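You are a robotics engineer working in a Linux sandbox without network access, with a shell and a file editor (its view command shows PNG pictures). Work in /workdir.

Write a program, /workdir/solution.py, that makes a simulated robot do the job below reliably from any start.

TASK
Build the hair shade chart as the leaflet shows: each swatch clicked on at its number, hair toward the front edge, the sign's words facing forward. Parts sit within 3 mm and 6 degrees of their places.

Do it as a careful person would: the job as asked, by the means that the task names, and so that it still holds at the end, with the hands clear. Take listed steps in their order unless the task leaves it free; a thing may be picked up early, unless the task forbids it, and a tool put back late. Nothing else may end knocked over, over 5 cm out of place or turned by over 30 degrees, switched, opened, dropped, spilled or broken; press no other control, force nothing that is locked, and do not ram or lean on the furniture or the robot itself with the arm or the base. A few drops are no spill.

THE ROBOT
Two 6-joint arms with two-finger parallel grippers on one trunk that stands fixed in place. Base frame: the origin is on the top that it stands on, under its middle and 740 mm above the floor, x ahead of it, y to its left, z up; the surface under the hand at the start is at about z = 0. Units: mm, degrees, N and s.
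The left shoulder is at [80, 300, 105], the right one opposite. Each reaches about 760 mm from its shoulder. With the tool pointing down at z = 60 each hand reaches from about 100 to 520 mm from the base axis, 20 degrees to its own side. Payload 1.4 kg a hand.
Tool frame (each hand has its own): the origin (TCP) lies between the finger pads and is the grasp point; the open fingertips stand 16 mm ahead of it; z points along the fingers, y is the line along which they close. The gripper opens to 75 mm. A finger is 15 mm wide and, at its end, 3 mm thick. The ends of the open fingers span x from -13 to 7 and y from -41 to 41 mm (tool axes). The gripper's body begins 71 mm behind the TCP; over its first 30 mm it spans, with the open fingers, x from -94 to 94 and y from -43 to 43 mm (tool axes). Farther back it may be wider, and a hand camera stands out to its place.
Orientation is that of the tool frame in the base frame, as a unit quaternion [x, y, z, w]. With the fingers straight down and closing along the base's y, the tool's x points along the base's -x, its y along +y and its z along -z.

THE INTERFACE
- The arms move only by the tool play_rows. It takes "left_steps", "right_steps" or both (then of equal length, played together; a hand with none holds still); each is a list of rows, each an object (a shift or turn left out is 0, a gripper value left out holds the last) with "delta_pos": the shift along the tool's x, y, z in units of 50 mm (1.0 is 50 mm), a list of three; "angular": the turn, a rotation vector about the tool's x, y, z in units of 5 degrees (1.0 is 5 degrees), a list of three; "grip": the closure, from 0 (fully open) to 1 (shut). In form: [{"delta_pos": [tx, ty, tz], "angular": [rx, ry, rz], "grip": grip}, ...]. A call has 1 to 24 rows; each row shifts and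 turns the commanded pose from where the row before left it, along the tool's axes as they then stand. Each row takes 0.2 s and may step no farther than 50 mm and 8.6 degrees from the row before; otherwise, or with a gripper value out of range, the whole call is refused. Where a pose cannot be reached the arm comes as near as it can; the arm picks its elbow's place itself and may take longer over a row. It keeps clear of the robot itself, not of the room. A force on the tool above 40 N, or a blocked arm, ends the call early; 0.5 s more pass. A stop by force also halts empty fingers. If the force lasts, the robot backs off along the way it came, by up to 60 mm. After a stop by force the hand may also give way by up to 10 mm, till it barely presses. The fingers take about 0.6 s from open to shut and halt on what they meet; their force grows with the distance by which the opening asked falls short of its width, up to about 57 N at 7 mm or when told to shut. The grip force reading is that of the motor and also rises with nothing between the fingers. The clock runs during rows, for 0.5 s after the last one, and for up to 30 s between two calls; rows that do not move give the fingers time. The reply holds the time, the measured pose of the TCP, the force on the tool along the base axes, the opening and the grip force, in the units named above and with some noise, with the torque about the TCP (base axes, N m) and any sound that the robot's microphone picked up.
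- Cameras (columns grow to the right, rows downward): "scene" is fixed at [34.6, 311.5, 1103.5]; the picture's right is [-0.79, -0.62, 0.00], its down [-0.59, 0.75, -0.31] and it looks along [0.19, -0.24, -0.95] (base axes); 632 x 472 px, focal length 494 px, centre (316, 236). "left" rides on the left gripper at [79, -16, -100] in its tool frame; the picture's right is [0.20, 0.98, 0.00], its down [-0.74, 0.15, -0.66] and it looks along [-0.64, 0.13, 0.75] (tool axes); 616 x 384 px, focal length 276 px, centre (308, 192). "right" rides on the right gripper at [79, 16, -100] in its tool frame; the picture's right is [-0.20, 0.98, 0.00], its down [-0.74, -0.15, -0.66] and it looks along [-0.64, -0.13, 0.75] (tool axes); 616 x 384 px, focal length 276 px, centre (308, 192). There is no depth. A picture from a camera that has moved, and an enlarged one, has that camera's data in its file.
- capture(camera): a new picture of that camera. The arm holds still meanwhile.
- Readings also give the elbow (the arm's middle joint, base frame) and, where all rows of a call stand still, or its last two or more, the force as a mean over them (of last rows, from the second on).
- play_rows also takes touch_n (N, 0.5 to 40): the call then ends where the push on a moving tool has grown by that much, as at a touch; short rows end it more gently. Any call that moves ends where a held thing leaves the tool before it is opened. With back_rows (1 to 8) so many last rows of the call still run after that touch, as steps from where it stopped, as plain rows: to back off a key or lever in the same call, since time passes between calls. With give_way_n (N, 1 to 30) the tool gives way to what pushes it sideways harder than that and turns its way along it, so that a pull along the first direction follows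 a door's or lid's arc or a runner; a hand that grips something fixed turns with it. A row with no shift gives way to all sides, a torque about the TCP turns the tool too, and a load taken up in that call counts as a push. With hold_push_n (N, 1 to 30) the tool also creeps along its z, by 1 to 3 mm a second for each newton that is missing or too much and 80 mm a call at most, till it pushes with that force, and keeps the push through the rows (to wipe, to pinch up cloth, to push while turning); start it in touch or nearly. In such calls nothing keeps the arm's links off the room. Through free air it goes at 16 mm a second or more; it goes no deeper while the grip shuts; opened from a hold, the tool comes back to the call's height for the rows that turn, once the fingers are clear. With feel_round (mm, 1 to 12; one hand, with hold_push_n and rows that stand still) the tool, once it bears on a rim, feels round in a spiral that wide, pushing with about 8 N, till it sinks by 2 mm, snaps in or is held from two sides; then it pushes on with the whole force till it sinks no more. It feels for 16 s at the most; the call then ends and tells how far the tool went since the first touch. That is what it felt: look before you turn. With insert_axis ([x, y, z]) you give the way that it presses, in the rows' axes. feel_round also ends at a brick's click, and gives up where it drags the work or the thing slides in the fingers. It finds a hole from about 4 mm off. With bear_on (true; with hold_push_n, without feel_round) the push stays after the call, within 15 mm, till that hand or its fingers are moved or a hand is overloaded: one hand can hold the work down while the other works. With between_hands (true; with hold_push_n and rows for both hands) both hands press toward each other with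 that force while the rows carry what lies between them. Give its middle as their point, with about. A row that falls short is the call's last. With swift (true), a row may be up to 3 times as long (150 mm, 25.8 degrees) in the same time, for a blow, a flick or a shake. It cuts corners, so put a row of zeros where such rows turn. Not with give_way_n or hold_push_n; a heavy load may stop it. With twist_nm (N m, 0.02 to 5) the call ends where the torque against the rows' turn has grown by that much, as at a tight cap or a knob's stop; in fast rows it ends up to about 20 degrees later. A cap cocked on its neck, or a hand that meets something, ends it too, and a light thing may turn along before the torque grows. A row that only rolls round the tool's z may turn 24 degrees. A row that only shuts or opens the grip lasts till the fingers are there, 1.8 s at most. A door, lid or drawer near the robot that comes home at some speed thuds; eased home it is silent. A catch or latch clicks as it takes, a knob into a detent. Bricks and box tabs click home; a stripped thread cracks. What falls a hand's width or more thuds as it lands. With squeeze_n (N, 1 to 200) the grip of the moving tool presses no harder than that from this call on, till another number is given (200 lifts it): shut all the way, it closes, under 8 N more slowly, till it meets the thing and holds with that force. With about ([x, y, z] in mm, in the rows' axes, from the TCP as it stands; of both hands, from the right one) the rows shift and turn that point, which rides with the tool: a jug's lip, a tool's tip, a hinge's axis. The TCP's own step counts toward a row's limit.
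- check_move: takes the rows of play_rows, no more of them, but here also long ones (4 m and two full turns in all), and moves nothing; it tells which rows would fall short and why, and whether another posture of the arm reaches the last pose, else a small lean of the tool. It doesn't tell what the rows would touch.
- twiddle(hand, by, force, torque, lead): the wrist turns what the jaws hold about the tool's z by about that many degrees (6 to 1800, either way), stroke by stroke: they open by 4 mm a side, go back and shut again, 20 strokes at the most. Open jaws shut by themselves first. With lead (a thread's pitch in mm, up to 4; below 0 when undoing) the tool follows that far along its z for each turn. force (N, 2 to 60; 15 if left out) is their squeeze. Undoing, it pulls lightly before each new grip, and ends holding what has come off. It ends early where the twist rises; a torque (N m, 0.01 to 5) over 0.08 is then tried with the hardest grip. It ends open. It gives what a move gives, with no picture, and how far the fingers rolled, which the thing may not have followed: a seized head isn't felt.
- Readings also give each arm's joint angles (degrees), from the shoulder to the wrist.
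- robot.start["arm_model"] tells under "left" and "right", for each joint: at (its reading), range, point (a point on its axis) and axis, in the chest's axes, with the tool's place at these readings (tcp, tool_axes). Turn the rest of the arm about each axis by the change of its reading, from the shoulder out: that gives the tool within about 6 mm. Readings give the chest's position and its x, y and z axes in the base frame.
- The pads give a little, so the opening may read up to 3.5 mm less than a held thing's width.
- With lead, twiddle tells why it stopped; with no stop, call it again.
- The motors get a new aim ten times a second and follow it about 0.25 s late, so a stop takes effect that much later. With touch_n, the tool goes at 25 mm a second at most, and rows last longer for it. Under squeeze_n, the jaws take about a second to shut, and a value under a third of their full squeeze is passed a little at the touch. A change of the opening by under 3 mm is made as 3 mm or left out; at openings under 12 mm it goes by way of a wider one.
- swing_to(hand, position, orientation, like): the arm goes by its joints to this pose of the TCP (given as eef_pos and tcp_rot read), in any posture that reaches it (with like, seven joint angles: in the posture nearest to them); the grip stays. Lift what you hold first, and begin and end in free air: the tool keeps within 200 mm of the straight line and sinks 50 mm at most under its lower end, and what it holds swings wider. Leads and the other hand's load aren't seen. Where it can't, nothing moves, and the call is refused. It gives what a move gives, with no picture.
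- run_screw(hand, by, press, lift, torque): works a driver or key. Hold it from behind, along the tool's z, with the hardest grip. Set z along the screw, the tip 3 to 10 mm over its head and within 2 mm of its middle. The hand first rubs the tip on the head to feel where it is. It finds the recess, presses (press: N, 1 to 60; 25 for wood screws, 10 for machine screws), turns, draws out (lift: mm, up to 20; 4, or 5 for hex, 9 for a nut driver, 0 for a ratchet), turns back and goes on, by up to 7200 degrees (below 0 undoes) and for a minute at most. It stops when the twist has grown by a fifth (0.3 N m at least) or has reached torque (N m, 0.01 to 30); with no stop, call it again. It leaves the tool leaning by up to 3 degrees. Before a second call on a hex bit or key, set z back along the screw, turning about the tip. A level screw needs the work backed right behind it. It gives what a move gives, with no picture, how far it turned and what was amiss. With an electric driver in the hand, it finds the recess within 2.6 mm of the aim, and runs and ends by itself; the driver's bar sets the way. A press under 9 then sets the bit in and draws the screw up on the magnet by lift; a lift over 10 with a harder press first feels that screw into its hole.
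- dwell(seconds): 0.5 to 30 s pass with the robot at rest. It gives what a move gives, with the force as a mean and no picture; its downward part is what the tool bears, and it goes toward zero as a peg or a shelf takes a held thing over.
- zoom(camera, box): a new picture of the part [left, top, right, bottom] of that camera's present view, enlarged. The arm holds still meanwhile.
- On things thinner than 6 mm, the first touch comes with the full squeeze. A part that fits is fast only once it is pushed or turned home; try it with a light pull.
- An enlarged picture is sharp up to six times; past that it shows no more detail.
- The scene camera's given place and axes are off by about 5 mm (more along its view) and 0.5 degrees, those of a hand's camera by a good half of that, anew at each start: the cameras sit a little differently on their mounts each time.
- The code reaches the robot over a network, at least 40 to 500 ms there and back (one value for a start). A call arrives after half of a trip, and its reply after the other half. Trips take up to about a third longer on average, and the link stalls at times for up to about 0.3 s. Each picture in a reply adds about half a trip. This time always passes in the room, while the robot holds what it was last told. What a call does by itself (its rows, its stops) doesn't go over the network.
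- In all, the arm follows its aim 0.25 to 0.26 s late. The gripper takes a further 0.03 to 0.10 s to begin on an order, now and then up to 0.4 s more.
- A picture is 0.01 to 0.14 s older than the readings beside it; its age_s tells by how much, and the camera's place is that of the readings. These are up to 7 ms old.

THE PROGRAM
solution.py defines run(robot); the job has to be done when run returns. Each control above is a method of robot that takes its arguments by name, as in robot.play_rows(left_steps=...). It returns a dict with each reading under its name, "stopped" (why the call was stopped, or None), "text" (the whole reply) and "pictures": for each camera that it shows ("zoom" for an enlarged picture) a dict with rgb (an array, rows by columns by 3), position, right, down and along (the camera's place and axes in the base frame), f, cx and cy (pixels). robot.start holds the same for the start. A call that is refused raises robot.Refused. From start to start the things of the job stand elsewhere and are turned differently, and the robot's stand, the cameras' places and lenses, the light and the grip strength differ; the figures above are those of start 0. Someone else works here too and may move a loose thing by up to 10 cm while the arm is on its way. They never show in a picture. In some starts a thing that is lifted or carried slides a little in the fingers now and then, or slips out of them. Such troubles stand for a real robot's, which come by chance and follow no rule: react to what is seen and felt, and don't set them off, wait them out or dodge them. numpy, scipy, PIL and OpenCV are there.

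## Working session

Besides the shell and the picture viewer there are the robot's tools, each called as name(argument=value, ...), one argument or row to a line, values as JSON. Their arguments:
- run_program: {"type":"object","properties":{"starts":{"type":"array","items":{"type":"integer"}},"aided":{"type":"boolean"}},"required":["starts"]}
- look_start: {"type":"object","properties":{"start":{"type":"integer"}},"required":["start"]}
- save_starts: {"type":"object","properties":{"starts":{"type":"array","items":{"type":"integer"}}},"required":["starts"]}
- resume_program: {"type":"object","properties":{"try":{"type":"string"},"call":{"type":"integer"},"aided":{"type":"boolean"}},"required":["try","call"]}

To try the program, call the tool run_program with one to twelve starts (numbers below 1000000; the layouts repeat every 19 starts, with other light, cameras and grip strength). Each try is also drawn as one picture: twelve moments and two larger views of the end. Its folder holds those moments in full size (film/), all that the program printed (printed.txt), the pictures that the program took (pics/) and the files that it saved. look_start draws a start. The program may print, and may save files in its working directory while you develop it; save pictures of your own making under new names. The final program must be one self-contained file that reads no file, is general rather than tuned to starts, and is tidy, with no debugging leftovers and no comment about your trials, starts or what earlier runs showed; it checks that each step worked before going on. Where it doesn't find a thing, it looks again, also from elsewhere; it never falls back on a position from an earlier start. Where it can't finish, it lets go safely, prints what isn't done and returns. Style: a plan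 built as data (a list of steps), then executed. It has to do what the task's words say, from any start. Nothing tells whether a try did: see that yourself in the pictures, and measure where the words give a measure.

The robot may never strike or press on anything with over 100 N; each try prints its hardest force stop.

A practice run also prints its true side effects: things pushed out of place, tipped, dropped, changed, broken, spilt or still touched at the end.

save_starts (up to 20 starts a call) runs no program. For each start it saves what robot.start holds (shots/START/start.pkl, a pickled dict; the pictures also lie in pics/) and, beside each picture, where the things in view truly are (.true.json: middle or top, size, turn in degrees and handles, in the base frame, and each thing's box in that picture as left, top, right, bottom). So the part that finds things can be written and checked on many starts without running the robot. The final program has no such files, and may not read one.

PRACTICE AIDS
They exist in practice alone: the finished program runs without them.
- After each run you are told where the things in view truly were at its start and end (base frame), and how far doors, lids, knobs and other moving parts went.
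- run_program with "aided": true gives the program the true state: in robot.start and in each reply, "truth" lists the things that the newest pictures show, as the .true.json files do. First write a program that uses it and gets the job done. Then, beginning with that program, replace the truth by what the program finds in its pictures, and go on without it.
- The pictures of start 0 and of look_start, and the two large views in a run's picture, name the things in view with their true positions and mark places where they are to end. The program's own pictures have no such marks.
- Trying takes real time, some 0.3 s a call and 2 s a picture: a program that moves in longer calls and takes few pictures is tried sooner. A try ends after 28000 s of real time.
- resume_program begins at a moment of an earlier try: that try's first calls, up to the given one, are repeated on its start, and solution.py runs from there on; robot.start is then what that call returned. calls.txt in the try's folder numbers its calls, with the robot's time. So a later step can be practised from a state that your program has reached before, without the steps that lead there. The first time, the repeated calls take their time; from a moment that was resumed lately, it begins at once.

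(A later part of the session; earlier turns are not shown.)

```bash
cd /workdir && cat src/a_geom.py src/b_shapes.py src/c_view.py
```

```text
import base64
import collections
import copy
import itertools
import zlib

import cv2
import numpy as np
from scipy.optimize import least_squares, linprog
from scipy.spatial.transform import Rotation

# ---------------------------------------------------------------- rigid motions (mm, degrees)


def rotv(v):
    """Rotation matrix of a rotation vector in radians."""
    v = np.asarray(v, float)
    a = np.sqrt(v @ v)
    if a < 1e-12:
        return np.eye(3)
    x, y, z = v / a
    K = np.array([[0, -z, y], [z, 0, -x], [-y, x, 0]])
    return np.eye(3) + np.sin(a) * K + (1 - np.cos(a)) * K @ K


def logr(R):
    return Rotation.from_matrix(R[:3, :3]).as_rotvec()


def Rx(deg):
    return rotv([np.radians(deg), 0, 0])


def Ry(deg):
    return rotv([0, np.radians(deg), 0])


def Rz(deg):
    return rotv([0, 0, np.radians(deg)])


def pose(R=None, p=(0, 0, 0)):
    T = np.eye(4)
    if R is not None:
        T[:3, :3] = R
    T[:3, 3] = p
    return T


def shift(x=0.0, y=0.0, z=0.0):
    return pose(None, (x, y, z))


def inv(T):
    return np.linalg.inv(T)


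def app(T, P):
    """Points moved by a pose, or by each of a stack of poses."""
    return np.asarray(P, float) @ np.swapaxes(T[..., :3, :3], -1, -2) + (T[:3, 3] if T.ndim == 2 else T[..., None, :3, 3])


def norm(v):
    return np.linalg.norm(v, axis=-1)


def unit(v):
    return v / np.maximum(np.linalg.norm(v, axis=-1, keepdims=True), 1e-9)


def wrap(deg):
    return (deg + 180) % 360 - 180


def yaw_of(T):
    return np.degrees(np.arctan2(T[1, 0] - T[0, 1], T[0, 0] + T[1, 1]))


def tilt_of(T):
    return np.degrees(np.arccos(np.clip(T[2, 2], -1, 1)))


def gap(A, B):
    """Distance and angle between two poses."""
    return norm(A[:3, 3] - B[:3, 3]), np.degrees(norm(logr(inv(A) @ B)))


def from_twist(x):
    """Pose of six numbers: a shift and a rotation vector in degrees."""
    return pose(rotv(np.radians(x[3:])), x[:3])


def to_twist(T):
    return np.r_[T[:3, 3], np.degrees(logr(T))]


def between(A, B, s):
    return pose(A[:3, :3] @ rotv(s * logr(inv(A) @ B)), A[:3, 3] + s * (B[:3, 3] - A[:3, 3]))


def turned_about(point, R):
    return pose(R, point - R @ point)


def grid(*axes):
    return np.stack(np.meshgrid(*axes, indexing="ij"), -1).reshape(-1, len(axes)).astype(float)


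DOWN = np.diag([-1.0, 1.0, -1.0])


# ---------------------------------------------------------------- shapes of the parts
# A part's frame has x toward the chart's back, y to its left and z up from its underside.


class Shape:
    """Boxes (x0, x1, y0, y1, z0, z1) and level circles (x, y, z, r), with points on their edges.

    Lines are (points, the way they face). Soft boxes hide and obstruct like the others but have no edges to look for.
    A tube runs along x through oval sections (x, half width, half height, z). It is less exact than the rest:
    an edge's direction is longer than 1 by the millimetres that the edge may be off.
    """

    def __init__(self, boxes, circles=(), soft=(), lines=(), tube=(), step=3.0, bevel=0.6):
        self.boxes = np.array(list(boxes) + list(soft), float).reshape(-1, 3, 2)
        self.lo, self.hi = self.boxes[:, :, 0].min(0), self.boxes[:, :, 1].max(0)
        self.corners = grid(*np.c_[self.lo, self.hi])
        eye, rows = np.eye(3), []
        for box in self.boxes[:len(boxes)]:
            for a, i, j in itertools.product(range(3), range(2), range(2)):
                b, c = (a + 1) % 3, (a + 2) % 3
                lo, hi = box[a, 0] + 1.2, box[a, 1] - 1.2
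                count = max(1, round(min((hi - lo) / step, 9 * np.sqrt(abs(hi - lo)) / step)))
                for s in lo + (hi - lo) * (np.arange(count) + 0.5) / count:
                    point = s * eye[a] + box[b, i] * eye[b] + box[c, j] * eye[c]
                    n1, n2 = (2 * i - 1) * eye[b], (2 * j - 1) * eye[c]
                    full = [self.holds(point + 0.2 * d, len(boxes)) for d in (n1 - n2, n2 - n1, n1 + n2)]
                    if not any(full):
                        rows.append(np.r_[point - bevel * (n1 + n2), eye[a], n1, n2, bevel])
                    elif full[2] and full[0] != full[1]:
                        rows.append(np.r_[point, eye[a], -n1 if full[0] else n1, -n2 if full[1] else n2, 0])
        for x, y, z, r in circles:
            for a in np.linspace(0, 2 * np.pi, max(12, round(6 * r / step)), endpoint=False):
                c, s = np.cos(a), np.sin(a)
                rows.append(np.r_[x + r * c, y + r * s, z, -s, c, 0, eye[2], eye[2], 0])
        for points, facing in lines:
            points = np.array(points, float)
            way = np.r_[0, np.cumsum(norm(np.diff(points, axis=0)))]
            for s in np.arange(step / 2, way[-1], step):
                a, b = (np.array([np.interp(s + d, way, axis) for axis in points.T]) for d in (-0.3, 0.3))
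                rows.append(np.r_[(a + b) / 2, unit(b - a), facing, facing, 0])
        self.skin = np.zeros((0, 1, 9))
        if tube:
            stations, *sizes = np.transpose(tube)
            x, a = np.meshgrid(np.arange(stations[0], stations[-1], 1.6 * step), np.radians(np.arange(0, 360, 6)), indexing="ij")
            wide, high, z = (np.interp(x, stations, size) for size in sizes)
            P = np.stack([x, wide * np.cos(a), z + high * np.sin(a)], -1)
            along, across = np.gradient(P, axis=(0, 1))
            self.skin = np.concatenate([P, 2.4 * unit(along), np.cross(along, across)], -1)
            rows += [np.r_[stations[0] - 1, y, z[0, 0] + high[0, 0] / 2, 2.4 * eye[1], eye[2], -eye[0], 0] for y in np.arange(-4, 4.1, 1)]
        self.edges = np.array(rows).reshape(-1, 13)

    def holds(self, point, count):
        boxes = self.boxes[:count]
        return bool(((point > boxes[:, :, 0]) & (point < boxes[:, :, 1])).all(1).any())

    def outline(self, eye):
        """The edges that face an eye, in the shape's frame: points, directions, and points just clear of them."""
        P, D, N1, N2, r = np.split(self.edges, [3, 6, 9, 12], axis=1)
        ray = unit(eye - P)
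        f1, f2 = (ray * N1).sum(1), (ray * N2).sum(1)
        mid, side = unit(N1 + N2), unit(np.cross(ray, D))
        side *= np.sign((side * mid).sum(1))[:, None]
        crease = np.minimum(f1, f2) > 0
        P = P + r * np.where(crease[:, None], mid, side)
        seen = np.where(crease, np.minimum(f1, f2) > 0.08, np.maximum(f1, f2) > 0)
        slant = ((eye - self.skin[..., :3]) * self.skin[..., 6:]).sum(-1)
        rim = self.skin[slant * np.roll(slant, 1, 1) < 0]
        rim[:, 6:] = rim[:, :3] + 18 * unit(eye - rim[:, :3])
        return np.hsplit(np.vstack([np.c_[P, D, P + 0.9 * mid][seen], rim]), 3)

    def hides(self, eye, P, grow=0.0):
        """Which points lie behind or within the shape, seen from an eye."""
        d = eye - P
        d = 1 / np.where(np.abs(d) < 1e-9, 1e-9, d)[:, None]
        a = (self.boxes[:, :, 0] - grow - P[:, None]) * d
        b = (self.boxes[:, :, 1] + grow - P[:, None]) * d
        near, far = np.minimum(a, b).max(2), np.maximum(a, b).min(2)
        return ((near < far) & (far > 0) & (near < 1)).any(1)

    def distance(self, P):
        """Signed distance of points to the shape."""
        d = np.maximum(self.boxes[:, :, 0] - P[:, None], P[:, None] - self.boxes[:, :, 1])
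        return (norm(np.maximum(d, 0)) + np.minimum(d.max(2), 0)).min(1)


def block(x, y, dx, dy, z0, z1):
    return (x - dx / 2, x + dx / 2, y - dy / 2, y + dy / 2, z0, z1)


def frame_of(x, y, dx, dy, wall, z0, z1):
    """The four walls of a rectangular rim."""
    return ([block(x + s * (dx - wall) / 2, y, wall, dy, z0, z1) for s in (-1, 1)]
            + [block(x, y + s * (dy - wall) / 2, dx - 2 * wall, wall, z0, z1) for s in (-1, 1)])


# ---------------------------------------------------------------- pictures and edge fitting


def tones(rgb):
    """Lightness and two colour differences, on a log scale."""
    return np.log(rgb + 0.08) @ np.float32([[1 / 3, 1, 0], [1 / 3, -1, -1], [1 / 3, 0, 1]])


class View:
    """One picture with its camera's pose T and a mask of what the robot itself covers."""

    BINS = 8

    def __init__(self, pic):
        self.rgb = np.ascontiguousarray(pic["rgb"], np.uint8)
        self.f, self.c = float(pic["f"]), np.array([pic["cx"], pic["cy"]], float) - 0.5
        U, _, V = np.linalg.svd(np.c_[pic["right"], pic["down"], pic["along"]])
        self.T = pose(U @ V, pic["position"])
        self.size = np.array(self.rgb.shape[1::-1])
        self.covered = np.zeros(self.rgb.shape[:2], np.uint8)
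        self.soft = cv2.GaussianBlur(self.rgb.astype(np.float32), (0, 0), 0.7)
        bright = self.soft[::4, ::4].reshape(-1, 3)
        bright = bright[(bright.min(1) > 0.8 * bright.max(1)) & (bright.min(1) > 60) & (bright.max(1) < 250)]
        cast = np.median(bright / bright.mean(1, keepdims=True), 0) if len(bright) else np.ones(3)
        self.white = (cast * np.clip(np.percentile(self.soft[::4, ::4].min(2), 97), 180, 245)).astype(np.float32)
        self._edge_maps, self._likeness = None, {}

    def around(self, P, border=40):
        """The part of this view that shows some points."""
        uv = self.project(P)
        u0, v0 = np.clip(uv.min(0) - border, 0, self.size - 20).astype(int)
        u1, v1 = np.clip(uv.max(0) + border, (u0 + 20, v0 + 20), self.size).astype(int)
        part = copy.copy(self)
        part.rgb, part.soft, part.covered = (a[v0:v1, u0:u1].copy() for a in (self.rgb, self.soft, self.covered))
        part.c, part.size = self.c - (u0, v0), np.array([u1 - u0, v1 - v0])
        part._edge_maps, part._likeness = None, {}
        return part

    def without(self, parts, grow=0):
        """This view with some (shape, pose) pairs masked."""
        rest = copy.copy(self)
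        rest.covered = self.covered.copy()
        for shape, T in parts:
            for box in shape.boxes:
                rest.cover(app(T, grid(*box)), grow)
        return rest

    def project(self, P):
        Q = app(inv(self.T), P)
        return Q[..., :2] / np.maximum(Q[..., 2:], 5) * self.f + self.c

    def onto(self, uv, z):
        """Where pixels meet the level plane at height z."""
        uv = (np.asarray(uv, float) - self.c) / self.f
        d = np.concatenate([uv, np.ones_like(uv[..., :1])], -1) @ self.T[:3, :3].T
        return self.T[:3, 3] + d * (z - self.T[2, 3]) / d[..., 2:]

    def shows(self, uv, border=3):
        inside = ((uv > border) & (uv < self.size - 1 - border)).all(-1)
        ij = np.clip(np.rint(uv), 0, self.size - 1).astype(int)
        return inside & (self.covered[ij[..., 1], ij[..., 0]] == 0)

    def cover(self, P, grow=3):
        """Masks the convex hull of some points."""
        if app(inv(self.T), P)[:, 2].max() > 0:
            hull = cv2.convexHull(np.clip(self.project(P), -2e4, 2e4).astype(np.int32))
            cv2.fillConvexPoly(self.covered, hull, 1)
            cv2.polylines(self.covered, [hull], True, 1, max(1, int(2 * grow)))

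    def colours(self, uv, image=None):
        image = self.soft if image is None else image
        flat = np.clip(uv, -1e4, 1e4).astype(np.float32).reshape(-1, 2)
        count = len(flat)
        flat = np.resize(flat, (count // 1000 + 1, 1000, 2))
        out = cv2.remap(image, flat, None, cv2.INTER_LINEAR, borderMode=cv2.BORDER_REPLICATE)
        return out.reshape((-1,) + image.shape[2:])[:count].reshape(uv.shape[:-1] + image.shape[2:])

    def likeness(self, colour, scale):
        """How much each pixel looks like a colour, from 0 to 255. The scale is in pixels a millimetre.

        The colour of a small thing counts for less where it fills a wide area.
        """
        if colour not in self._likeness:
            pattern = {INK: self.inkiness, PAPER: self.paleness}.get(colour)
            like = pattern(scale) if pattern else cv2.GaussianBlur(self.tint(colour), (0, 0), 1.2 * scale)
            if colour not in (INK, PAPER, GOLD, WHITE, SLATE, GREEN):
                like *= np.minimum(1, 1.15 - cv2.blur(like, (int(70 * scale) + 1,) * 2))
            self._likeness[colour] = np.uint8(255 * like)
        return self._likeness[colour]

    def inkiness(self, scale):
        """How much fine dark print on a light ground there is round each pixel."""
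        grey = (self.soft / self.white).max(2)
        stroke, patch = (cv2.getStructuringElement(cv2.MORPH_ELLIPSE, (2 * int(r * scale) + 3,) * 2) for r in (1.8, 5.5))
        paper = cv2.morphologyEx(grey, cv2.MORPH_CLOSE, stroke)
        broad = cv2.morphologyEx(paper, cv2.MORPH_OPEN, patch) > 0.6
        return np.minimum(1, 12 * cv2.GaussianBlur(np.maximum(paper - grey - 0.03, 0) * broad, (0, 0), 2.5 * scale))

    def paleness(self, scale):
        """How much each pixel belongs to a light patch of a few fingers' width."""
        patch, ground = (cv2.morphologyEx(self.soft.min(2), cv2.MORPH_OPEN, np.ones((2 * int(r * scale) + 1,) * 2)) for r in (6, 38))
        return np.clip(0.2 + (patch - ground) / 20, 0, 1) * self.tint(WHITE)

    def tint(self, colour):
        """How near each pixel is to a colour. Gold mirrors its surroundings, so only its hue counts."""
        if "tones" not in self._likeness:
            self._likeness["tones"] = tones(self.soft / self.white)
        seen = self._likeness["tones"]
        if colour == GOLD:
            red, yellow = seen[..., 1], -seen[..., 2]
            return np.clip((yellow - 0.05 - 1.3 * np.abs(red - 0.25 * yellow + 0.03)) / 0.13, 0, 1)
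        light, a, b = tones(np.float32(colour))
        strength, hue = np.hypot(a, b), np.degrees(np.arctan2(b, a))
        spread = (0.3 + 0.15 * min(strength, 1), 0.06 + 0.36 * strength, 0.05 + 0.15 * strength)
        miss = (seen - np.float32([light, a, b])) @ np.float32(Rx(hue) / spread)
        return 1 / (1 + np.einsum("ijk,ijk->ij", miss, miss) / 6) ** 3

    def faces(self, T, points, normal):
        """How well (0 to 1) some points on a face of a part can be seen."""
        slant = unit(app(inv(T), self.T[:3, 3]) - points.mean(0)) @ normal
        return np.clip(4 * slant - 0.4, 0, 1) * self.shows(self.project(app(T, points))).mean()

    def reads(self, T, points, normal, darkness):
        """How well a face shows a print."""
        uv, weight = self.project(app(T, points)), self.faces(T, points, normal)
        seen = self.shows(uv)
        if weight < 0.2:
            return 0.0
        grey, darkness = self.colours(uv[seen]).mean(1), darkness[seen]
        return weight * (unit(grey.mean() - grey) @ unit(darkness - darkness.mean()) - 0.3)

    def is_blank(self, T, points, normal):
        """How even a face is, from -1 to 1."""
        uv, weight = self.project(app(T, points)), self.faces(T, points, normal)
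        return 0.0 if weight < 0.2 else weight * max(-1, 1 - 12 * np.log(self.colours(uv[self.shows(uv)]) + 15).std(0).max())

    def contrast(self, T, points, normal, aside):
        """How well some points of a face stand out from those on both sides of them."""
        mid, left, right = (np.log(self.colours(self.project(app(T, points + s * np.array(aside)))) + 15) for s in (0, 1, -1))
        step = np.median(np.minimum(norm(mid - left), norm(mid - right)) - 0.5 * norm(left - right))
        return self.faces(T, points, normal) * (np.clip(step / 0.5, 0, 1) - 0.3)

    def edge_maps(self):
        """For each direction, every pixel's distance to the nearest edge of that direction, in quarter pixels."""
        if self._edge_maps is None:
            image = 12 * np.sqrt(cv2.GaussianBlur(self.soft, (0, 0), 0.9) + 12)
            gx, gy = cv2.Sobel(image, cv2.CV_32F, 1, 0), cv2.Sobel(image, cv2.CV_32F, 0, 1)
            best = (gx ** 2 + gy ** 2).argmax(2)[..., None]
            gx, gy = (np.take_along_axis(g, best, 2)[..., 0] for g in (gx, gy))
            thin = cv2.Canny((8 * gx).astype(np.int16), (8 * gy).astype(np.int16), 90, 170, L2gradient=True) > 0
            angle = np.arctan2(gy, gx) / np.pi * self.BINS
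            half = self.BINS / 2
            blank = (np.uint8(~(thin & (np.abs((angle - k + half) % self.BINS - half) < 1.1))) for k in range(self.BINS))
            self._edge_maps = np.stack([cv2.convertScaleAbs(cv2.distanceTransform(b, cv2.DIST_L2, 3), alpha=4) for b in blank])
        return self._edge_maps

    def edge_gaps(self, uv, normal):
        """How far each pixel is from an edge that runs across its normal."""
        bins = np.rint(np.arctan2(normal[..., 1], normal[..., 0]) / np.pi * self.BINS).astype(int) % self.BINS
        ij = np.clip(np.rint(uv), 0, self.size - 1).astype(int)
        return self.edge_maps()[bins, ij[..., 1], ij[..., 0]] / 4

    def outline(self, parts, blockers=()):
        """Edge points and directions of (shape, pose) pairs that nothing hides."""
        eye, found = self.T[:3, 3], []
        for shape, T in parts:
            P, D, Q = shape.outline(app(inv(T), eye))
            found.append(np.c_[app(T, P), D @ T[:3, :3].T, app(T, Q)])
        E = np.vstack(found)
        E = E[(np.abs(self.project(E[:, :3]) - self.size / 2) < self.size / 2 + 60).all(1)]
        for group, grow in ((parts, 0.0), (blockers, 1.5)):
            for shape, T in group:
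                E = E[~shape.hides(app(inv(T), eye), app(inv(T), E[:, 6:]), grow)]
        return E[:, :3], E[:, 3:6]

    def normals(self, P, D):
        uv = self.project(P)
        along = unit(self.project(P + 0.1 * D) - uv)
        return uv, along[..., ::-1] * [-1, 1]

    def crossings(self, uv, normal, reach):
        """Offsets and strengths (0 to 1) of the edges met along each point's normal."""
        steps = np.arange(-reach - 2, reach + 3.0)
        along = normal[:, ::-1] * [1, -1]
        at = (uv[:, None, None] + steps[:, None, None] * normal[:, None, None]
              + np.array([-1.5, 0, 1.5])[:, None] * along[:, None, None])
        profile = self.colours(at).mean(2)
        slope = norm(profile[:, 2:] - profile[:, :-2])
        a, b, c = slope[:, :-2], slope[:, 1:-1], slope[:, 2:]
        peak = (b > a) & (b >= c)
        offset = steps[2:-2] + np.where(peak, 0.5 * (a - c) / np.minimum(a - 2 * b + c, -1e-6), 0)
        level = b ** 2 / (profile[:, 2:-2].mean(2) + 12)
        return offset, peak * (level > 0.25) * level / (level + 1.5)


class Fit:
    """How far some parts must be moved (a world motion) to lie on the edges of the pictures."""

    def __init__(self, move, twist, score, count, cov):
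        self.move, self.twist, self.score, self.count, self.cov = move, twist, score, count, cov


def refine(views, outlines, frame, sigma, twist, widths=(4.0, 2.5, 1.5, 1.0, 0.8)):
    """Draws outlines onto edges. The twist is taken in the frame and held near zero by sigma."""
    prior, back = np.diag(1 / np.maximum(sigma, 1e-3) ** 2), inv(frame)
    twist, H, hits, count = np.array(twist, float), prior, 0.0, 0
    for width in widths:
        move, rows = frame @ from_twist(twist) @ back, []
        centre = app(move, frame[:3, 3])
        for view, (P, D) in zip(views, outlines):
            P = app(move, P)
            uv, normal = view.normals(P, D @ move[:3, :3].T)
            ok = view.shows(uv)
            if ok.sum() < 4:
                continue
            P, uv, normal = P[ok], uv[ok], normal[ok]
            Q = app(inv(view.T), P)
            pull = np.c_[normal, -(normal * Q[:, :2]).sum(1) / Q[:, 2]] * view.f / Q[:, 2:] @ view.T[:3, :3].T
            J = np.c_[pull @ frame[:3, :3], np.radians(np.cross(P - centre, pull) @ frame[:3, :3])]
            rows.append((J, np.maximum(width, (norm(D[ok]) - 1) * view.f / Q[:, 2]), *view.crossings(uv, normal, int(2.5 * width + 2))))
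        if not rows:
            return Fit(np.eye(4), np.zeros(6), 0.0, 0, np.linalg.inv(prior))
        J, slack, offset, strength = (np.concatenate(column) for column in zip(*rows))
        step, index = np.zeros(6), np.arange(len(J))
        for _ in range(4):
            miss = offset - (J @ step)[:, None]
            weight = strength * np.exp(-0.5 * (miss / slack[:, None]) ** 2)
            pick = weight.argmax(1)
            w = weight[index, pick] / (1.5 * slack) ** 2
            H = J.T @ (J * w[:, None]) + prior
            step = np.linalg.solve(H, J.T @ (w * offset[index, pick]) - prior @ twist)
        twist += step
        hits, count = weight[index, pick].sum(), len(J)
    return Fit(frame @ from_twist(twist) @ back, twist, hits / max(count, 1), count, np.linalg.inv(H))


def fit(views, parts, frame, sigma, blockers=(), tries=1500, keep=6):
    """Searches the motions that sigma allows for the one that best lays the parts on the edges."""
    sigma, back = np.array(sigma, float), inv(frame)
    outlines = [view.outline(parts, blockers) for view in views]
    rng = np.random.default_rng(0)
    probes = []
    for view, (P, D) in zip(views, outlines):
        uv, normal = view.normals(P, D)
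        some = rng.permutation(np.flatnonzero(view.shows(uv)))[:160]
        probes.append((view, app(back, P[some]), normal[some]))

    def rate(twists, width):
        turns = Rotation.from_rotvec(twists[:, 3:], degrees=True).as_matrix()
        total = np.zeros(len(twists))
        for view, P, normal in probes:
            uv = view.project(app(frame, P @ turns.transpose(0, 2, 1) + twists[:, None, :3]))
            total += np.where(view.shows(uv), np.maximum(0, 1 - view.edge_gaps(uv, normal) / width), 0.2).sum(1)
        return total

    seeds = [np.zeros(6)]
    if tries:
        twists = rng.normal(size=(tries, 6)) * sigma
        twists = twists[np.argsort(-rate(twists, 10))[:3 * keep]]
        for spread, width in ((0.4, 8), (0.25, 6), (0.15, 4)):
            brood = twists[:, None] + spread * sigma * rng.normal(size=(len(twists), 30, 6))
            brood[:, 0] = twists
            marks = rate(brood.reshape(-1, 6), width).reshape(len(twists), -1)
            twists = brood[np.arange(len(twists)), marks.argmax(1)][np.argsort(-marks.max(1))]
        seeds += list(twists[:keep])
    fits = [refine(views, outlines, frame, sigma, seed) for seed in seeds]
    most = max(f.count for f in fits)
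    best = max(fits, key=lambda f: (f.score * f.count + 0.25 * (most - f.count)) / max(most, 1)
               - 0.002 * ((f.twist / np.maximum(sigma, 1e-3)) ** 2).sum())
    moved = [(shape, best.move @ T) for shape, T in parts]
    outlines = [(app(inv(best.move), P), D @ best.move[:3, :3])
                for P, D in (view.outline(moved, blockers) for view in views)]
    return refine(views, outlines, frame, sigma, best.twist, (2.0, 1.2, 0.8, 0.8))


def stitch(whole, tiles, scale):
    """Joins enlarged pictures of one camera into a single large one, in the tones of the whole picture."""
    height, width = (int(n * scale) for n in whole["rgb"].shape[:2])
    coarse = cv2.resize(np.asarray(whole["rgb"], np.uint8), (width, height), interpolation=cv2.INTER_CUBIC)
    out = dict(whole, rgb=coarse.copy(), f=whole["f"] * scale, cx=whole["cx"] * scale, cy=whole["cy"] * scale)
    for pic in tiles:
        k = out["f"] / pic["f"]
        M = np.array([[k, 0, out["cx"] - 0.5 - k * (pic["cx"] - 3.5)], [0, k, out["cy"] - 0.5 - k * (pic["cy"] - 3.5)]])
        rgb = np.asarray(pic["rgb"], np.uint8)[3:-3, 3:-3]
        same = cv2.warpAffine(coarse, M, rgb.shape[1::-1], flags=cv2.WARP_INVERSE_MAP, borderMode=cv2.BORDER_REPLICATE)
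        wanted, found = (cv2.blur(cv2.blur(np.float32(image), (81, 81)), (81, 81)) + 1 for image in (same, rgb))
        cv2.warpAffine(np.uint8(np.clip(rgb * wanted / found, 0, 255)), M, (width, height), out["rgb"], borderMode=cv2.BORDER_TRANSPARENT)
    return out
```

```bash
cd /workdir && sed -n 1,237p src/d_parts.py; cat src/e_find.py
```

```text
# ---------------------------------------------------------------- the things of the job


def ink(text):
    """Unpacks the darkness (0 to 3) of a print, row by row."""
    return np.frombuffer(zlib.decompress(base64.b64decode(text)), np.uint8).astype(float)


NUMBER_INK = ink(
    "eNrNWO2S4yAMQ+b93/kC/pIN+XE7t712ZrdJXMBYlmwyxo8+APja7yAyJZ7L+sCu55T40SQDcsQz4JnJLaMaxtWwroohHRlvI/A2Ajqf+/hsam9t"
    "ecX7mNvLbeAN6vUOxTbhJXDjsx9CioCyHZ5ArZDM3BPBsbEF4+EIgqNg//ZNjt7fdgdGmQ1rGloDPtX2b7pb+8eia2x45tSNVXfZS91gBSGA+jgi"
    "LygRODu9EppJWRlR0J1LMuoJQ9m5ZzsRLHmwL5AZMAtT2u3FgFytGjKr9JmQi56Oz3V6tW4idfY+wikgviDfw6i/hdZzOBGFg4kURsW2BE5DtAZQ"
    "6tvfya9tmM3gI+QwrGVtZmWw4bP9MSc1yZLn4HB/edw7oxCMoupjeYXgCsD6n4ZxUKuP0AFuoDVsPYyQPoNZFIKcOw2kolHmiGo0FUZKnxu8FK2p"
    "e40q0if4GqguhEYjPVOo6vycmexc7rhklNInxAJOhqCHqCFrUfKGqpeHHb1HcdlGUlCsm0AYBgGFusHkX+faf2RdLZZ5syVjynmjGhM6HzJUy5JV"
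    "BLkVsqgOC5A55exeUEoGG6aQeFEFaoUsa5b4CG9Q0l3zyh+Gi55Jlxp1TelPat9FB0ujJ1uYIojc4oaSyZHtg/pmEAZlRAHnQolCHLNciK5skfFi"
    "MOmjIsXShzJtlb4K1KebCYaGLlCEGnzu4SAio1yLiQRdACom4A6baGCPIr7ElfWspEM5oBGeRQxuz03j0DrDEIpQCU5Yko/ZKIVsj1vR+H3pE0ka"
    "gQ9LsUWkdMGZMzX4xRBfVsFLx9GQtkAldUY3iFwMNpXXGYzea6OvoVkSvaiUbkmx0hNHrGZrY5QUbYrzOzgBtEh9/5BuobU+mk7KGeG21uVLGUXl"
    "R7hKJFR8LGotYXv9cfZ2lWntwFSGtDXOQ5z5PAW9f1R1pREi49DgqkDZo57B/gdQnfLaZI1OjZnU+0xUUhTwzG0Gc5Px47JU8TPmZP9SWkN600Cd"
    "yLBXDaeBT7e0OPBisBxUpdbjVklea86p3wHyBIGfU+oP+4sNdg==").reshape(12, -1)
SIGN_INK = ink(
    "eNq1UwGOwzAIw+b/f74Yk1u6rGt3uqFKSRNsDIGIUwMRl8bV6RUC4PAZdoI5Dc4Dgi8CM3EgHuGvibmKxE6s6zpcuHiDeOAY76Toeifm55XYpCCQ"
    "iof+C/2vYrB4Yu6CBQpXEJkMPIseJVbu9bH0Z8KMVSZ6ndfhDAVi1RZGYFet4FWz9h2K/TozmB6XpuqMCjQWvXz5pNx2YnRz0I4lONpdx1rD9F3Q"
    "kbw9K7K/Ay9gASLObHWuhBKkEVRSmY9+qINynluh1yID/bxOhTYrFrGHZzmtgcou7dHwJNlxvAKPURG+m6L6ASsm4GznDQ79etWpedf1I8OdMfmL"
    "8YvEX6nEPqE3EBsD8A8yfjvqB21vA0w=")

# The leaflet's chart, back row first: the strip's place, its rail's colour and, from the left, each shade's
# number, dot colour and hair colour. Colours are shares of white.
CHART = {
    "natural": (64, (.60, .47, .43), [
        ("1.0", (.24, .23, .24), (.10, .09, .09)), ("4.0", (.39, .30, .27), (.19, .13, .10)),
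        ("7.0", (.88, .73, .51), (.61, .46, .30)), ("10.0", (1.0, .98, .92), (.82, .77, .66))]),
    "warm": (-20, (1.0, .66, .43), [
        ("5.6", (.76, .29, .28), (.37, .08, .07)), ("6.4", (.98, .52, .32), (.70, .30, .16)),
        ("8.3", (1.0, .85, .41), (.70, .49, .19)), ("9.5", (1.0, .78, .85), (.80, .48, .56))]),
    "fashion": (-104, (.58, .43, .80), [
        ("V2", (.48, .31, .79), (.21, .10, .38)), ("B1", (.30, .40, .91), (.16, .24, .58)),
        ("T3", (.31, .78, .80), (.11, .44, .45)), ("S1", (.82, .84, .88), (.42, .43, .46))]),
}
COLUMNS = (78, 26, -26, -78)
INK, PAPER, GOLD = "ink", "paper", "gold"
WHITE, GREEN, WOOD = (.95, .95, .95), (.34, .45, .37), (.80, .70, .52)
SLATE, SOOT, PURPLE = (.40, .40, .41), (.30, .27, .27), (.22, .14, .38)
UP, BELOW, FRONT, BACK = (0, 0, 1), (0, 0, -1), (-1, 0, 0), (1, 0, 0)
BASE_TOP, PLATE, PEG_X, SOCKET_X, SOCKET_Y, SLOT_FOOT = 16, 4.2, 13, 127.8, 100, 16
EDGE_TO_EDGE, UNSEEN = 62, -0.3
PINS = [(row[0] - 4, y) for row in CHART.values() for y in (-109, 109)]


def facing(points, normal):
    return np.c_[points, np.tile(normal, (len(points), 1))]


def coat(box, inset=2.5, step=9):
    """Points with their normals on all faces of a box."""
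    box, faces = np.reshape(box, (3, 2)), []
    spans = [np.linspace(lo + inset, hi - inset, max(2, round((hi - lo) / step))) for lo, hi in box]
    for a, side in itertools.product(range(3), range(2)):
        faces.append(facing(grid(*spans[:a], [box[a, side]], *spans[a + 1:]), (2 * side - 1) * np.eye(3)[a]))
    return np.vstack(faces)


class Entry:
    """How a part goes into its seat: it is aimed at a start on the base, coming from some way in front of it,
    and is then led along some legs, each a list of poses and a height.

    The probes are points of the part. They are aimed within some millimetres in x and y, and must end each leg
    less than its height above their seat. If not, all is tried again, shifted by the next nudge.
    """

    RING = np.array([(0, 0), (0, 0), (1, 0), (-1, 0), (0, 1), (0, -1), (2, 0), (-2, 0)])

    def __init__(self, start, legs, probes, within, nudge, in_front=0, speed=0.1):
        self.start, self.legs, self.probes, self.within = start, legs, probes, within
        self.nudges, self.in_front, self.speed = nudge * self.RING, in_front, speed


class Thing:
    """Something on the table, with its pose T once it has been found.

    paint: (colour, points with normals). stances: the ways it can lie, of which the first `usual` are likely.
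    proof, proof_seated: the score of a sighting that leaves no doubt, anywhere and in its seat. disproof: one that shows it absent.
    evidence: how far its last sighting went beyond the proof. glimpse: its pose and score at the scene camera's last check.
    mirages: where, and from where, it seemed to be but was not. blunders: the moves with it that went wrong.
    rests: the ways it may be set down. pinches: (point, closing axis, width, cost). seat: its place on the base.
    skews: the angles by which the fingers may lean off its faces, which come square as they shut.
    berth: how far it is drawn away from the leaflet when it is lifted.
    """

    stances = rests = [np.eye(3)]
    pinches, skews, seat, middle, clicks, small = (), [0], None, np.zeros(3), False, False
    swivel, usual, proof, proof_seated, disproof = 180, 1, 1.1, 0.95, 1
    grip_step, rest_fee, berth = 7.5, 1, 0

    def __init__(self, name):
        self.name, self.blunders, self.mirages, self.effort = name, [], [], 0
        self.clicked = self.stuck = False
        self.glimpse = np.eye(4), np.inf
        self.lose()

    def lose(self):
        self.T, self.evidence, self.clues, self.seated = None, UNSEEN, [], False

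    def dismiss(self):
        """Gives up its pose as a false one."""
        note("  DISMISS", self.name, self.T[:3, 3])  #D
        self.mirages += [(app(T, self.middle), view.T[:3, 3]) for view, T in self.clues[:1]]
        self.lose()

    def core(self):
        """Points spread through its main parts."""
        return app(self.T, np.vstack([grid(*np.linspace(*box.T, 7)[1::2].T) for box in self.shape.boxes[:2]]))

    def share_within(self, other):
        """How much of it lies within another thing."""
        return (other.shape.distance(app(inv(other.T), self.core())) < 0).mean()

    def marks(self, view, T):
        """How well the fine detail agrees with a pose: above 0 for, below 0 against."""
        return 0.0

    def refuge(self, width):
        """Where it is put back, if need be, now that it has been taken at some width."""
        return self.T

    def twins(self):
        """The motions that leave its outer form as it is."""
        return [np.eye(4)]

    def seen_at(self, sighting):
        """Takes a new pose, turned the way that the fine detail in the last few views speaks for."""
        T, self.evidence = sighting.T, sighting.evidence
        clues = [(sighting.view, T)] + self.clues[:3]
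        twin = max(self.twins(), key=lambda twin: sum(0.6 ** age * self.marks(v, P @ twin) for age, (v, P) in enumerate(clues)))
        self.T, self.clues = T @ twin, [(v, P @ twin) for v, P in clues]


class Base(Thing):
    swivel = 40
    shape = Shape([block(0, 0, 296, 260, 0, 14), block(0, 0, 292, 256, 14, BASE_TOP)]
                  + [wall for s in (-1, 1) for wall in frame_of(SOCKET_X, s * SOCKET_Y, 26.6, 26.6, 3.9, BASE_TOP, 28)],
                  [(x, y, z, r) for x, y in PINS for z, r in ((29, 2.6), (27.3, 4), (BASE_TOP, 4))],
                  [block(x, y, 6, 6, BASE_TOP, 28.8) for x, y in PINS], bevel=0.2)
    paint = [(SLATE, facing(grid(np.linspace(-141, 141, 8), np.linspace(-123, 123, 8), [BASE_TOP]), UP))]


class Tray(Thing):
    swivel, proof = 40, 0.95
    shape = Shape([block(0, 0, 320, 270, 0, 6)], lines=[(grid([-154, 154], [-129, 129], [6])[[0, 1, 3, 2, 0]], UP)])
    paint = [(colour, facing(np.r_[grid([-x, x], np.linspace(-y, y, 7), [6]), grid(np.linspace(-x, x, 9), [-y, y], [6])], UP))
             for colour, x, y in ((GREEN, 148, 123), (WOOD, 157, 132))]


class Leaflet(Thing):
    """Its frame lies in the leaning sheet, at the middle of the lower edge."""

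    swivel, stances, proof = 10, [Ry(-60)], 0.85
    shape = Shape([(0, 302.4, -210.5, 210.5, -1, 0)], soft=[(0, 300, -205, 205, -3, -1)], bevel=0.1,
                  lines=[(grid([x], [-201, 201], [0]), UP) for x in (7.7, 95.3, 183, 270.6)]
                  + [(grid([x, 270], [y], [0]), UP) for x, y in ((8, 201.5), (8, 100.7), (95, 0), (95, -100.7), (8, -201.5))])
    paint = [(SOOT, facing(np.r_[grid([25, 45, 65], [10, 40, -110, -140], [0]), grid([205, 225], [140, 160], [0])], UP)),
             (SLATE, facing(grid([125, 205], [50, -50, -151], [0]), UP)),
             (WHITE, facing(np.r_[grid([15, 45, 70], [-192, -70, -35, 80, 105]), grid([286], [-30, -80, -130, -190])] @ np.eye(2, 3), UP))]


class Strip(Thing):
    shape = Shape([block(0, 0, 80, 240, 0, PLATE), (24.2, 40, -120, 120, PLATE, 20)]
                  + [block(PEG_X, y, 10, 10, PLATE, 11.2) for y in COLUMNS],
                  [(-4, y, PLATE, 4.5) for y in (-109, 109)] + [(-19, y, PLATE + 0.1, 9) for y in COLUMNS], bevel=0.75)
    pinches = [((32.1, y, 12.5), 0, 15.8, abs(y) / 150) for y in (0, -52, 52)] + [((PEG_X, y, 12.5), 1, 10, 5) for y in (-26, 26)]
    middle, skews = np.array([14, 0, 6]), [0, -7, 7, -14, 14]

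    def __init__(self, row):
        super().__init__(row + " strip")
        x, rail, shades = CHART[row]
        self.seat = shift(x, 0, BASE_TOP)
        self.entry = Entry(shift(z=16.5) @ self.seat, [([shift(z=-5) @ self.seat], 5)], grid([-4], [-109, 109], [0]), 1, 1.6)
        self.paint = ([(rail, facing(grid([29, 36], [-113, -52, 0, 52, 113], [20]), UP)),
                       (WHITE, facing(grid([-34, -10], [-97, -52, 0, 52, 97], [PLATE]), UP))]
                      + [(dot, facing(grid([-23, -15], [y - 4, y + 4], [PLATE]), UP)) for y, (_, dot, _) in zip(COLUMNS, shades)])


class Swatch(Thing):
    clicks, small, proof, proof_seated = True, True, 1.5, 1.35
    stances = [np.eye(3), Rx(90), Rx(-90), Rx(180), Ry(90)]
    rests = [np.eye(3), Ry(90)]
    shape = Shape([block(0, 0, 19, 22, 0, 17)], soft=[(-40, -16, -11, 11, 0, 11), (-16, -9, -8, 8, 0, 11), (-48, -40, -7, 7, 0, 5)],
                  lines=[(grid([-5.2, 5.2], [-5.2, 5.2], [0])[[0, 1, 3, 2, 0]], BELOW)],
                  tube=[(-50, 4.9, 2.6, 3), (-46, 7, 3.7, 3.3), (-40, 9.4, 4.5, 3.9), (-34, 11.1, 5, 4.8), (-28, 11.6, 5.4, 5.5),
                        (-20, 10.8, 5.6, 5.9), (-15, 9.3, 5.1, 6.3), (-10, 6.9, 4.4, 6.8)], step=1.5, bevel=0.7)
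    pinches = [((-1, 0, 9.5), 1, 22, 0), ((-4, 0, 9.5), 1, 22, 0.02), ((0, 0, 8.5), 2, 17, 0), ((-28, 0, 6.5), 1, 22, 3)]
    middle = np.array([-12, 0, 8])

    def __init__(self, row, column):
        x, _, shades = CHART[row]
        number, _, hair = shades[column]
        super().__init__("swatch " + number)
        self.seat = shift(x + PEG_X, COLUMNS[column], BASE_TOP + PLATE)
        self.entry = Entry(shift(z=10.5) @ self.seat, [([shift(z=-7) @ self.seat], 2.5)], np.zeros((1, 3)), 0.8, 1.4, in_front=4)
        self.number = NUMBER_INK[4 * list(CHART).index(row) + column]
        self.paint = [(hair, coat((-44, -15, -7, 7, 2, 9))), (INK, facing(grid([0], [-3, 0, 3], [17]), UP)),
                      (WHITE, coat(self.shape.boxes[0], 2))]

    def marks(self, view, T):
        label, underside = grid(np.linspace(6, -6, 17), np.linspace(9, -9, 25), [17]), grid(*[np.linspace(-7.5, 7.5, 5)] * 2, [0])
        return view.reads(T, label, UP, self.number) + 0.6 * view.reads(T, underside, BELOW, 1.0 * (np.abs(underside).max(1) < 5))


class Post(Thing):
    """Its slot opens toward its own -y. It goes in leaning: one corner dips into the socket and is drawn to its walls."""

    stances, usual, proof, proof_seated, small = [np.eye(3), Ry(90), Ry(20)], 2, 1.5, 0.9, True
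    rests = [np.eye(3)] + [Ry(90) @ Rz(turn) for turn in (0, 90, 180, 270)]
    shape = Shape([block(0, 0, 18, 18, 0, 70)], step=1.5, bevel=0.7)
    paint = [(GOLD, coat(shape.boxes[0]))]
    pinches = [((0, 0, z), axis, 18, (54 - z) / 150) for z in (54, 40, 16) for axis in (0, 1)]
    middle = np.array([0, 0, 35])

    def __init__(self, name, side):
        super().__init__(name)
        socket, facing_in = shift(SOCKET_X, side * SOCKET_Y, BASE_TOP), pose(Rz(90 - 90 * side))
        self.seat = socket @ facing_in
        way = [socket @ shift(-out, side * out, z) @ turned_about((-9, 9 * side, 0), Ry(-lean) @ Rx(-side * lean)) @ facing_in
               for out, z, lean in ((-3, 15, 6), (-3, 8, 6), (5, 6, 6), (5, 3, 5), (3, 1, 1), (0, -5, 0))]
        self.entry = Entry(way[0], [(way[1:], 4)], np.zeros((1, 3)), 1.3, 1.6)

    def twins(self):
        return [turned_about(self.middle, Rx(flip) @ Rz(turn)) for flip in (0, 180) for turn in (0, 90, 180, 270)]

    def marks(self, view, T):
        side = view.contrast(T, grid([0], [-9], np.linspace(22, 64, 8)), (0, -1, 0), (5.8, 0, 0))
        foot = view.contrast(T, grid([0], [-9], [4, 7, 10]), (0, -1, 0), (5.8, 0, 0))
        end = view.contrast(T, grid([-1, 1], [-7, -5], [70]), UP, (5.8, 0, 0))
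        return 0.5 * side + 0.5 * end - 0.5 * max(foot, 0)




# ---------------------------------------------------------------- finding things

TABLE = np.array([[70, -600], [660, 680]])


class Relief:
    """The height of the table and of some (shape, pose) pairs on it, in cells of a millimetre."""

    ORIGIN, SIZE = np.array([-100, -700]), np.array([900, 1450])

    def __init__(self, parts):
        heights = np.zeros(self.SIZE, np.float32)
        for shape, T in parts:
            for box in shape.boxes:
                corners = app(T, grid(*box))
                cells = corners[:, :2] - self.ORIGIN
                lo = np.clip(cells.min(0), 0, self.SIZE - 1).astype(int)
                hi = np.clip(cells.max(0) + 2, lo + 1, self.SIZE).astype(int)
                mask = np.zeros(hi - lo, np.uint8)
                cv2.fillConvexPoly(mask, cv2.convexHull(np.rint(cells - lo)[:, ::-1].astype(np.int32)), 1)
                x, y = np.ogrid[lo[0]:hi[0], lo[1]:hi[1]]
                top = np.full(mask.shape, corners[:, 2].max())
                for n in (T[:3, :3] * np.sign(T[2, :3])).T[np.abs(T[2, :3]) > 0.3]:
                    top = np.minimum(top, ((corners @ n).max() - n[:2] @ self.ORIGIN - n[0] * x - n[1] * y) / n[2])
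                heights[x, y] = np.maximum(heights[x, y], top * mask)
        self.maps = {0: (10 * heights).astype(np.int16)}

    def under(self, P, margin=0):
        """The greatest height within a margin of each point."""
        if margin not in self.maps:
            self.maps[margin] = cv2.dilate(self.maps[0], cv2.getStructuringElement(cv2.MORPH_ELLIPSE, (2 * margin + 1,) * 2))
        ij = np.clip(P[..., :2] - self.ORIGIN + 0.5, 0, self.SIZE - 1).astype(int)
        return self.maps[margin][ij[..., 0], ij[..., 1]] / 10

    def clearance(self, P, margin):
        return (P[..., 2] - self.under(P, margin)).min(-1)


def rested(thing, T, floor, eye):
    """The poses in which a level thing, seen from an eye, may be at rest on what lies under it: level, or tipped over an edge."""
    centre = app(T, thing.middle)
    P = app(T, grid(*np.linspace(thing.shape.lo + 1e-3, thing.shape.hi - 1e-3, 9).T))
    P = P[P[:, 2] < P[:, 2].min() + 0.1]
    ground = floor.under(centre[:2] + 0.92 * (P[:, :2] - centre[:2]))
    planes = [(z, 0, 0) for z in (ground.max(), *floor.under(centre[:2] + grid([-5, 5], [-5, 5])))]
    if np.ptp(ground) > 1:
        planes.append(linprog([1, 0, 0], -np.c_[np.ones(len(P)), P[:, :2] - centre[:2]], -ground,
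                              bounds=[(None, None)] + [(-0.4, 0.4)] * 2).x)
    foot, ray = np.r_[centre[:2], P[0, 2]], (eye - centre) / (eye - centre)[2]
    return [shift(*(z - foot[2]) * ray) @ turned_about(foot, rotv([dy, -dx, 0])) @ T
            for z, dx, dy in np.unique(np.round(planes, 3), axis=0)]


def is_borne(thing, T, floor):
    """Whether a thing neither sinks into what lies under it, nor hangs in the air, nor would tip over."""
    P = app(T, np.vstack([coat(box, 0, 5)[:, :3] for box in thing.shape.boxes]))
    inward, air = 2 * unit((P.mean(0) - P) * (1, 1, 0)), P[:, 2] - floor.under(P, 1)
    footing = cv2.convexHull(np.float32(P[air < max(air.min(), 0) + 1.5, :2]))
    steady = cv2.pointPolygonTest(footing, app(T, thing.middle)[:2].tolist(), True) > -3
    return steady and floor.clearance(P + inward, 0) > -2 and air.min() < 3


def paint_scores(view, thing, R, p):
    """How well the colours of a picture agree with each of many poses."""
    scale = view.f / norm(p.mean(0) - view.T[:3, 3])
    toward = (unit(view.T[:3, 3] - p)[:, None] @ R)[:, 0]
    total = 0
    for colour, points in thing.paint:
        uv = view.project(points[:, :3] @ R.transpose(0, 2, 1) + p[:, None])
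        like = np.where(view.shows(uv, 0), view.colours(uv, view.likeness(colour, scale)) / 255, 0.25)
        weight = np.maximum(toward @ points[:, 3:].T, 0) * np.maximum(R[:, 2] @ points[:, 3:].T, 0.35)
        total += np.sqrt(((like * weight).sum(1) + 0.004) / (weight.sum(1) + 0.01))
    return (total / len(thing.paint)) ** 2


def edge_scores(view, shape, R, p, slack):
    """How near to edges of the picture a shape's own come in each of many poses. The slack is in millimetres."""
    P, D, N1, N2, _ = np.split(np.random.default_rng(0).permutation(shape.edges)[:70], [3, 6, 9, 12], axis=1)
    uv, ahead = (view.project(Q @ R.transpose(0, 2, 1) + p[:, None]) for Q in (P, P + D))
    toward = (unit(view.T[:3, 3] - p)[:, None] @ R)[:, 0]
    width = 1.5 + slack * view.f / norm(view.T[:3, 3] - p)[:, None]
    near = np.maximum(0, 1 - view.edge_gaps(uv, (ahead - uv)[..., ::-1] * [-1, 1]) / width)
    weight = np.maximum(toward @ N1.T, toward @ N2.T) > 0
    return (np.where(view.shows(uv), near, 0.15) * weight).sum(1) / (weight.sum(1) + 1)


def guesses(view, thing, area, stance, floor, keep):
    """Level poses within an area at which the picture has a thing's colours and edges, the best first."""
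    rng = np.random.default_rng(0)
    lift, centre = -(thing.shape.corners @ stance[2]).min(), thing.shape.boxes[0].mean(1)
    reach = norm(thing.shape.hi - thing.shape.lo) / 2
    stride = 2 + 0.08 * reach

    def poses(X):
        R = Rotation.from_rotvec(np.outer(X[:, 2], UP), degrees=True).as_matrix() @ stance
        return R, np.c_[X[:, :2] - (R @ centre)[:, :2], lift + floor.under(X)]

    def best_apart(X, scores, count):
        kept = []
        for _ in range(count):
            kept.append(X[scores.argmax()])
            dx, dy, turn = (X - kept[-1]).T
            away = np.hypot(dx, dy)
            scores = scores - 0.015 * (away < reach) - 3 * ((away < 1.5 * stride) & (np.cos(np.radians(turn)) > 0.94))
        return np.array(kept)

    def proposals(colour, points, count):
        chance = (view.colours(spots, view.likeness(colour, scale)) / 255) ** 4 * view.shows(spots) + 1e-15
        uv = spots[rng.choice(len(spots), count, p=chance / chance.sum())]
        X = np.c_[view.onto(uv, 15)[:, :2], rng.uniform(-1, 1, count) * thing.swivel]
        R, p = poses(X)
        point = (R @ points[rng.integers(len(points), size=count), :3, None])[:, :, 0] + p
        X[:, :2] = np.clip(X[:, :2] + (view.onto(uv, point[:, 2:]) - point)[:, :2], *area)
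        return X

    spots = view.project(np.c_[rng.uniform(*area, (100000, 2)), np.full(100000, 15)])
    scale = view.f / norm(np.r_[area.mean(0), 0] - view.T[:3, 3])
    telling = [(colour, points) for colour, points in thing.paint if (points[:, 3:] @ stance[2]).max() > -0.5][:2]
    X = np.vstack([proposals(colour, points, 8000 // len(telling)) for colour, points in telling])
    scores = paint_scores(view, thing, *poses(X))
    for spread, parents in ((1, 16), (0.6, 12), (0.4, 6), (0.25, 3), (0.12, 2)):
        X = best_apart(X, scores, parents * keep)
        noise = rng.normal(size=(len(X), 40, 3)) * (stride, stride, np.degrees(stride / reach))
        X = np.vstack([X, (X[:, None] + spread * noise).reshape(-1, 3)])
        R, p = poses(X)
        scores = paint_scores(view, thing, R, p) + edge_scores(view, thing.shape, R, p, 0.6 * spread * stride)
    return [pose(R, p) for R, p in zip(*poses(best_apart(X, scores, keep)))]


class Sighting:
    """A thing's pose as fitted to a view, with the evidence of colours, edges and fine detail."""

    def __init__(self, view, thing, T, sigma, blockers=(), axes=None, tries=300):
        border = 3 * max(sigma[:3]) * view.f / norm(T[:3, 3] - view.T[:3, 3]) + 15
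        self.view = view.around(app(T, thing.shape.corners), border)
        frame = pose(None, app(T, thing.shape.boxes[0].mean(1))) if axes is None else axes
        self.fit = fit([self.view], [(thing.shape, T)], frame, sigma, blockers, tries, 3)
        self.T, self.edges = self.fit.move @ T, self.fit.score
        self.paint, self.marks = self.looks_like(thing)
        self.score = self.paint + self.edges + 0.5 * self.marks
        eye = view.T[:3, 3]
        self.shown = self.fit.count / (1 + len(thing.shape.outline(app(inv(self.T), eye))[0]))
        belied = sum(norm(app(self.T, thing.middle) - point) < 12 and norm(eye - source) < 40 for point, source in thing.mirages)
        self.evidence = self.score - thing.proof - 0.4 * belied - 2 * max(0, 0.25 - self.shown)

    def looks_like(self, thing):
        return (paint_scores(self.view, thing, self.T[None, :3, :3], self.T[None, :3, 3])[0],
                max(thing.marks(self.view, self.T @ twin) for twin in thing.twins()))


def search(view, thing, area, floor, blockers=(), keep=6):
    """The likeliest sighting of a thing within an area."""
    found, loose = [], 1.5 + 0.012 * norm(thing.shape.hi - thing.shape.lo)

    def consider(T, sigma, tries=300, doubt=0.0):
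        seen = Sighting(view, thing, T, sigma, blockers, tries=tries)
        seen.evidence -= doubt + (0.15 if thing.pinches and not is_borne(thing, seen.T, floor) else 0)
        found.append(seen)
        found.sort(key=lambda seen: -seen.evidence)

    for tried, stance in enumerate(thing.stances, 1):
        for guess in guesses(view, thing, area, stance, floor, keep):
            for T in rested(thing, guess, floor, view.T[:3, 3]) if thing.pinches else [guess]:
                consider(T, (loose, loose, 0, 0, 0, 18 / loose), doubt=0.1 * (tried > thing.usual))
            if found[0].evidence > 0.35:
                break
        if tried >= thing.usual and found[0].evidence > 0.25:
            return found[0]
    for T in [seen.T for seen in found[:3]] + [thing.T] if thing.pinches else ():
        if T is not None:
            consider(T, (3, 3, 2, *[24 / loose] * 3), 2000, 0.1)
    return found[0]
```

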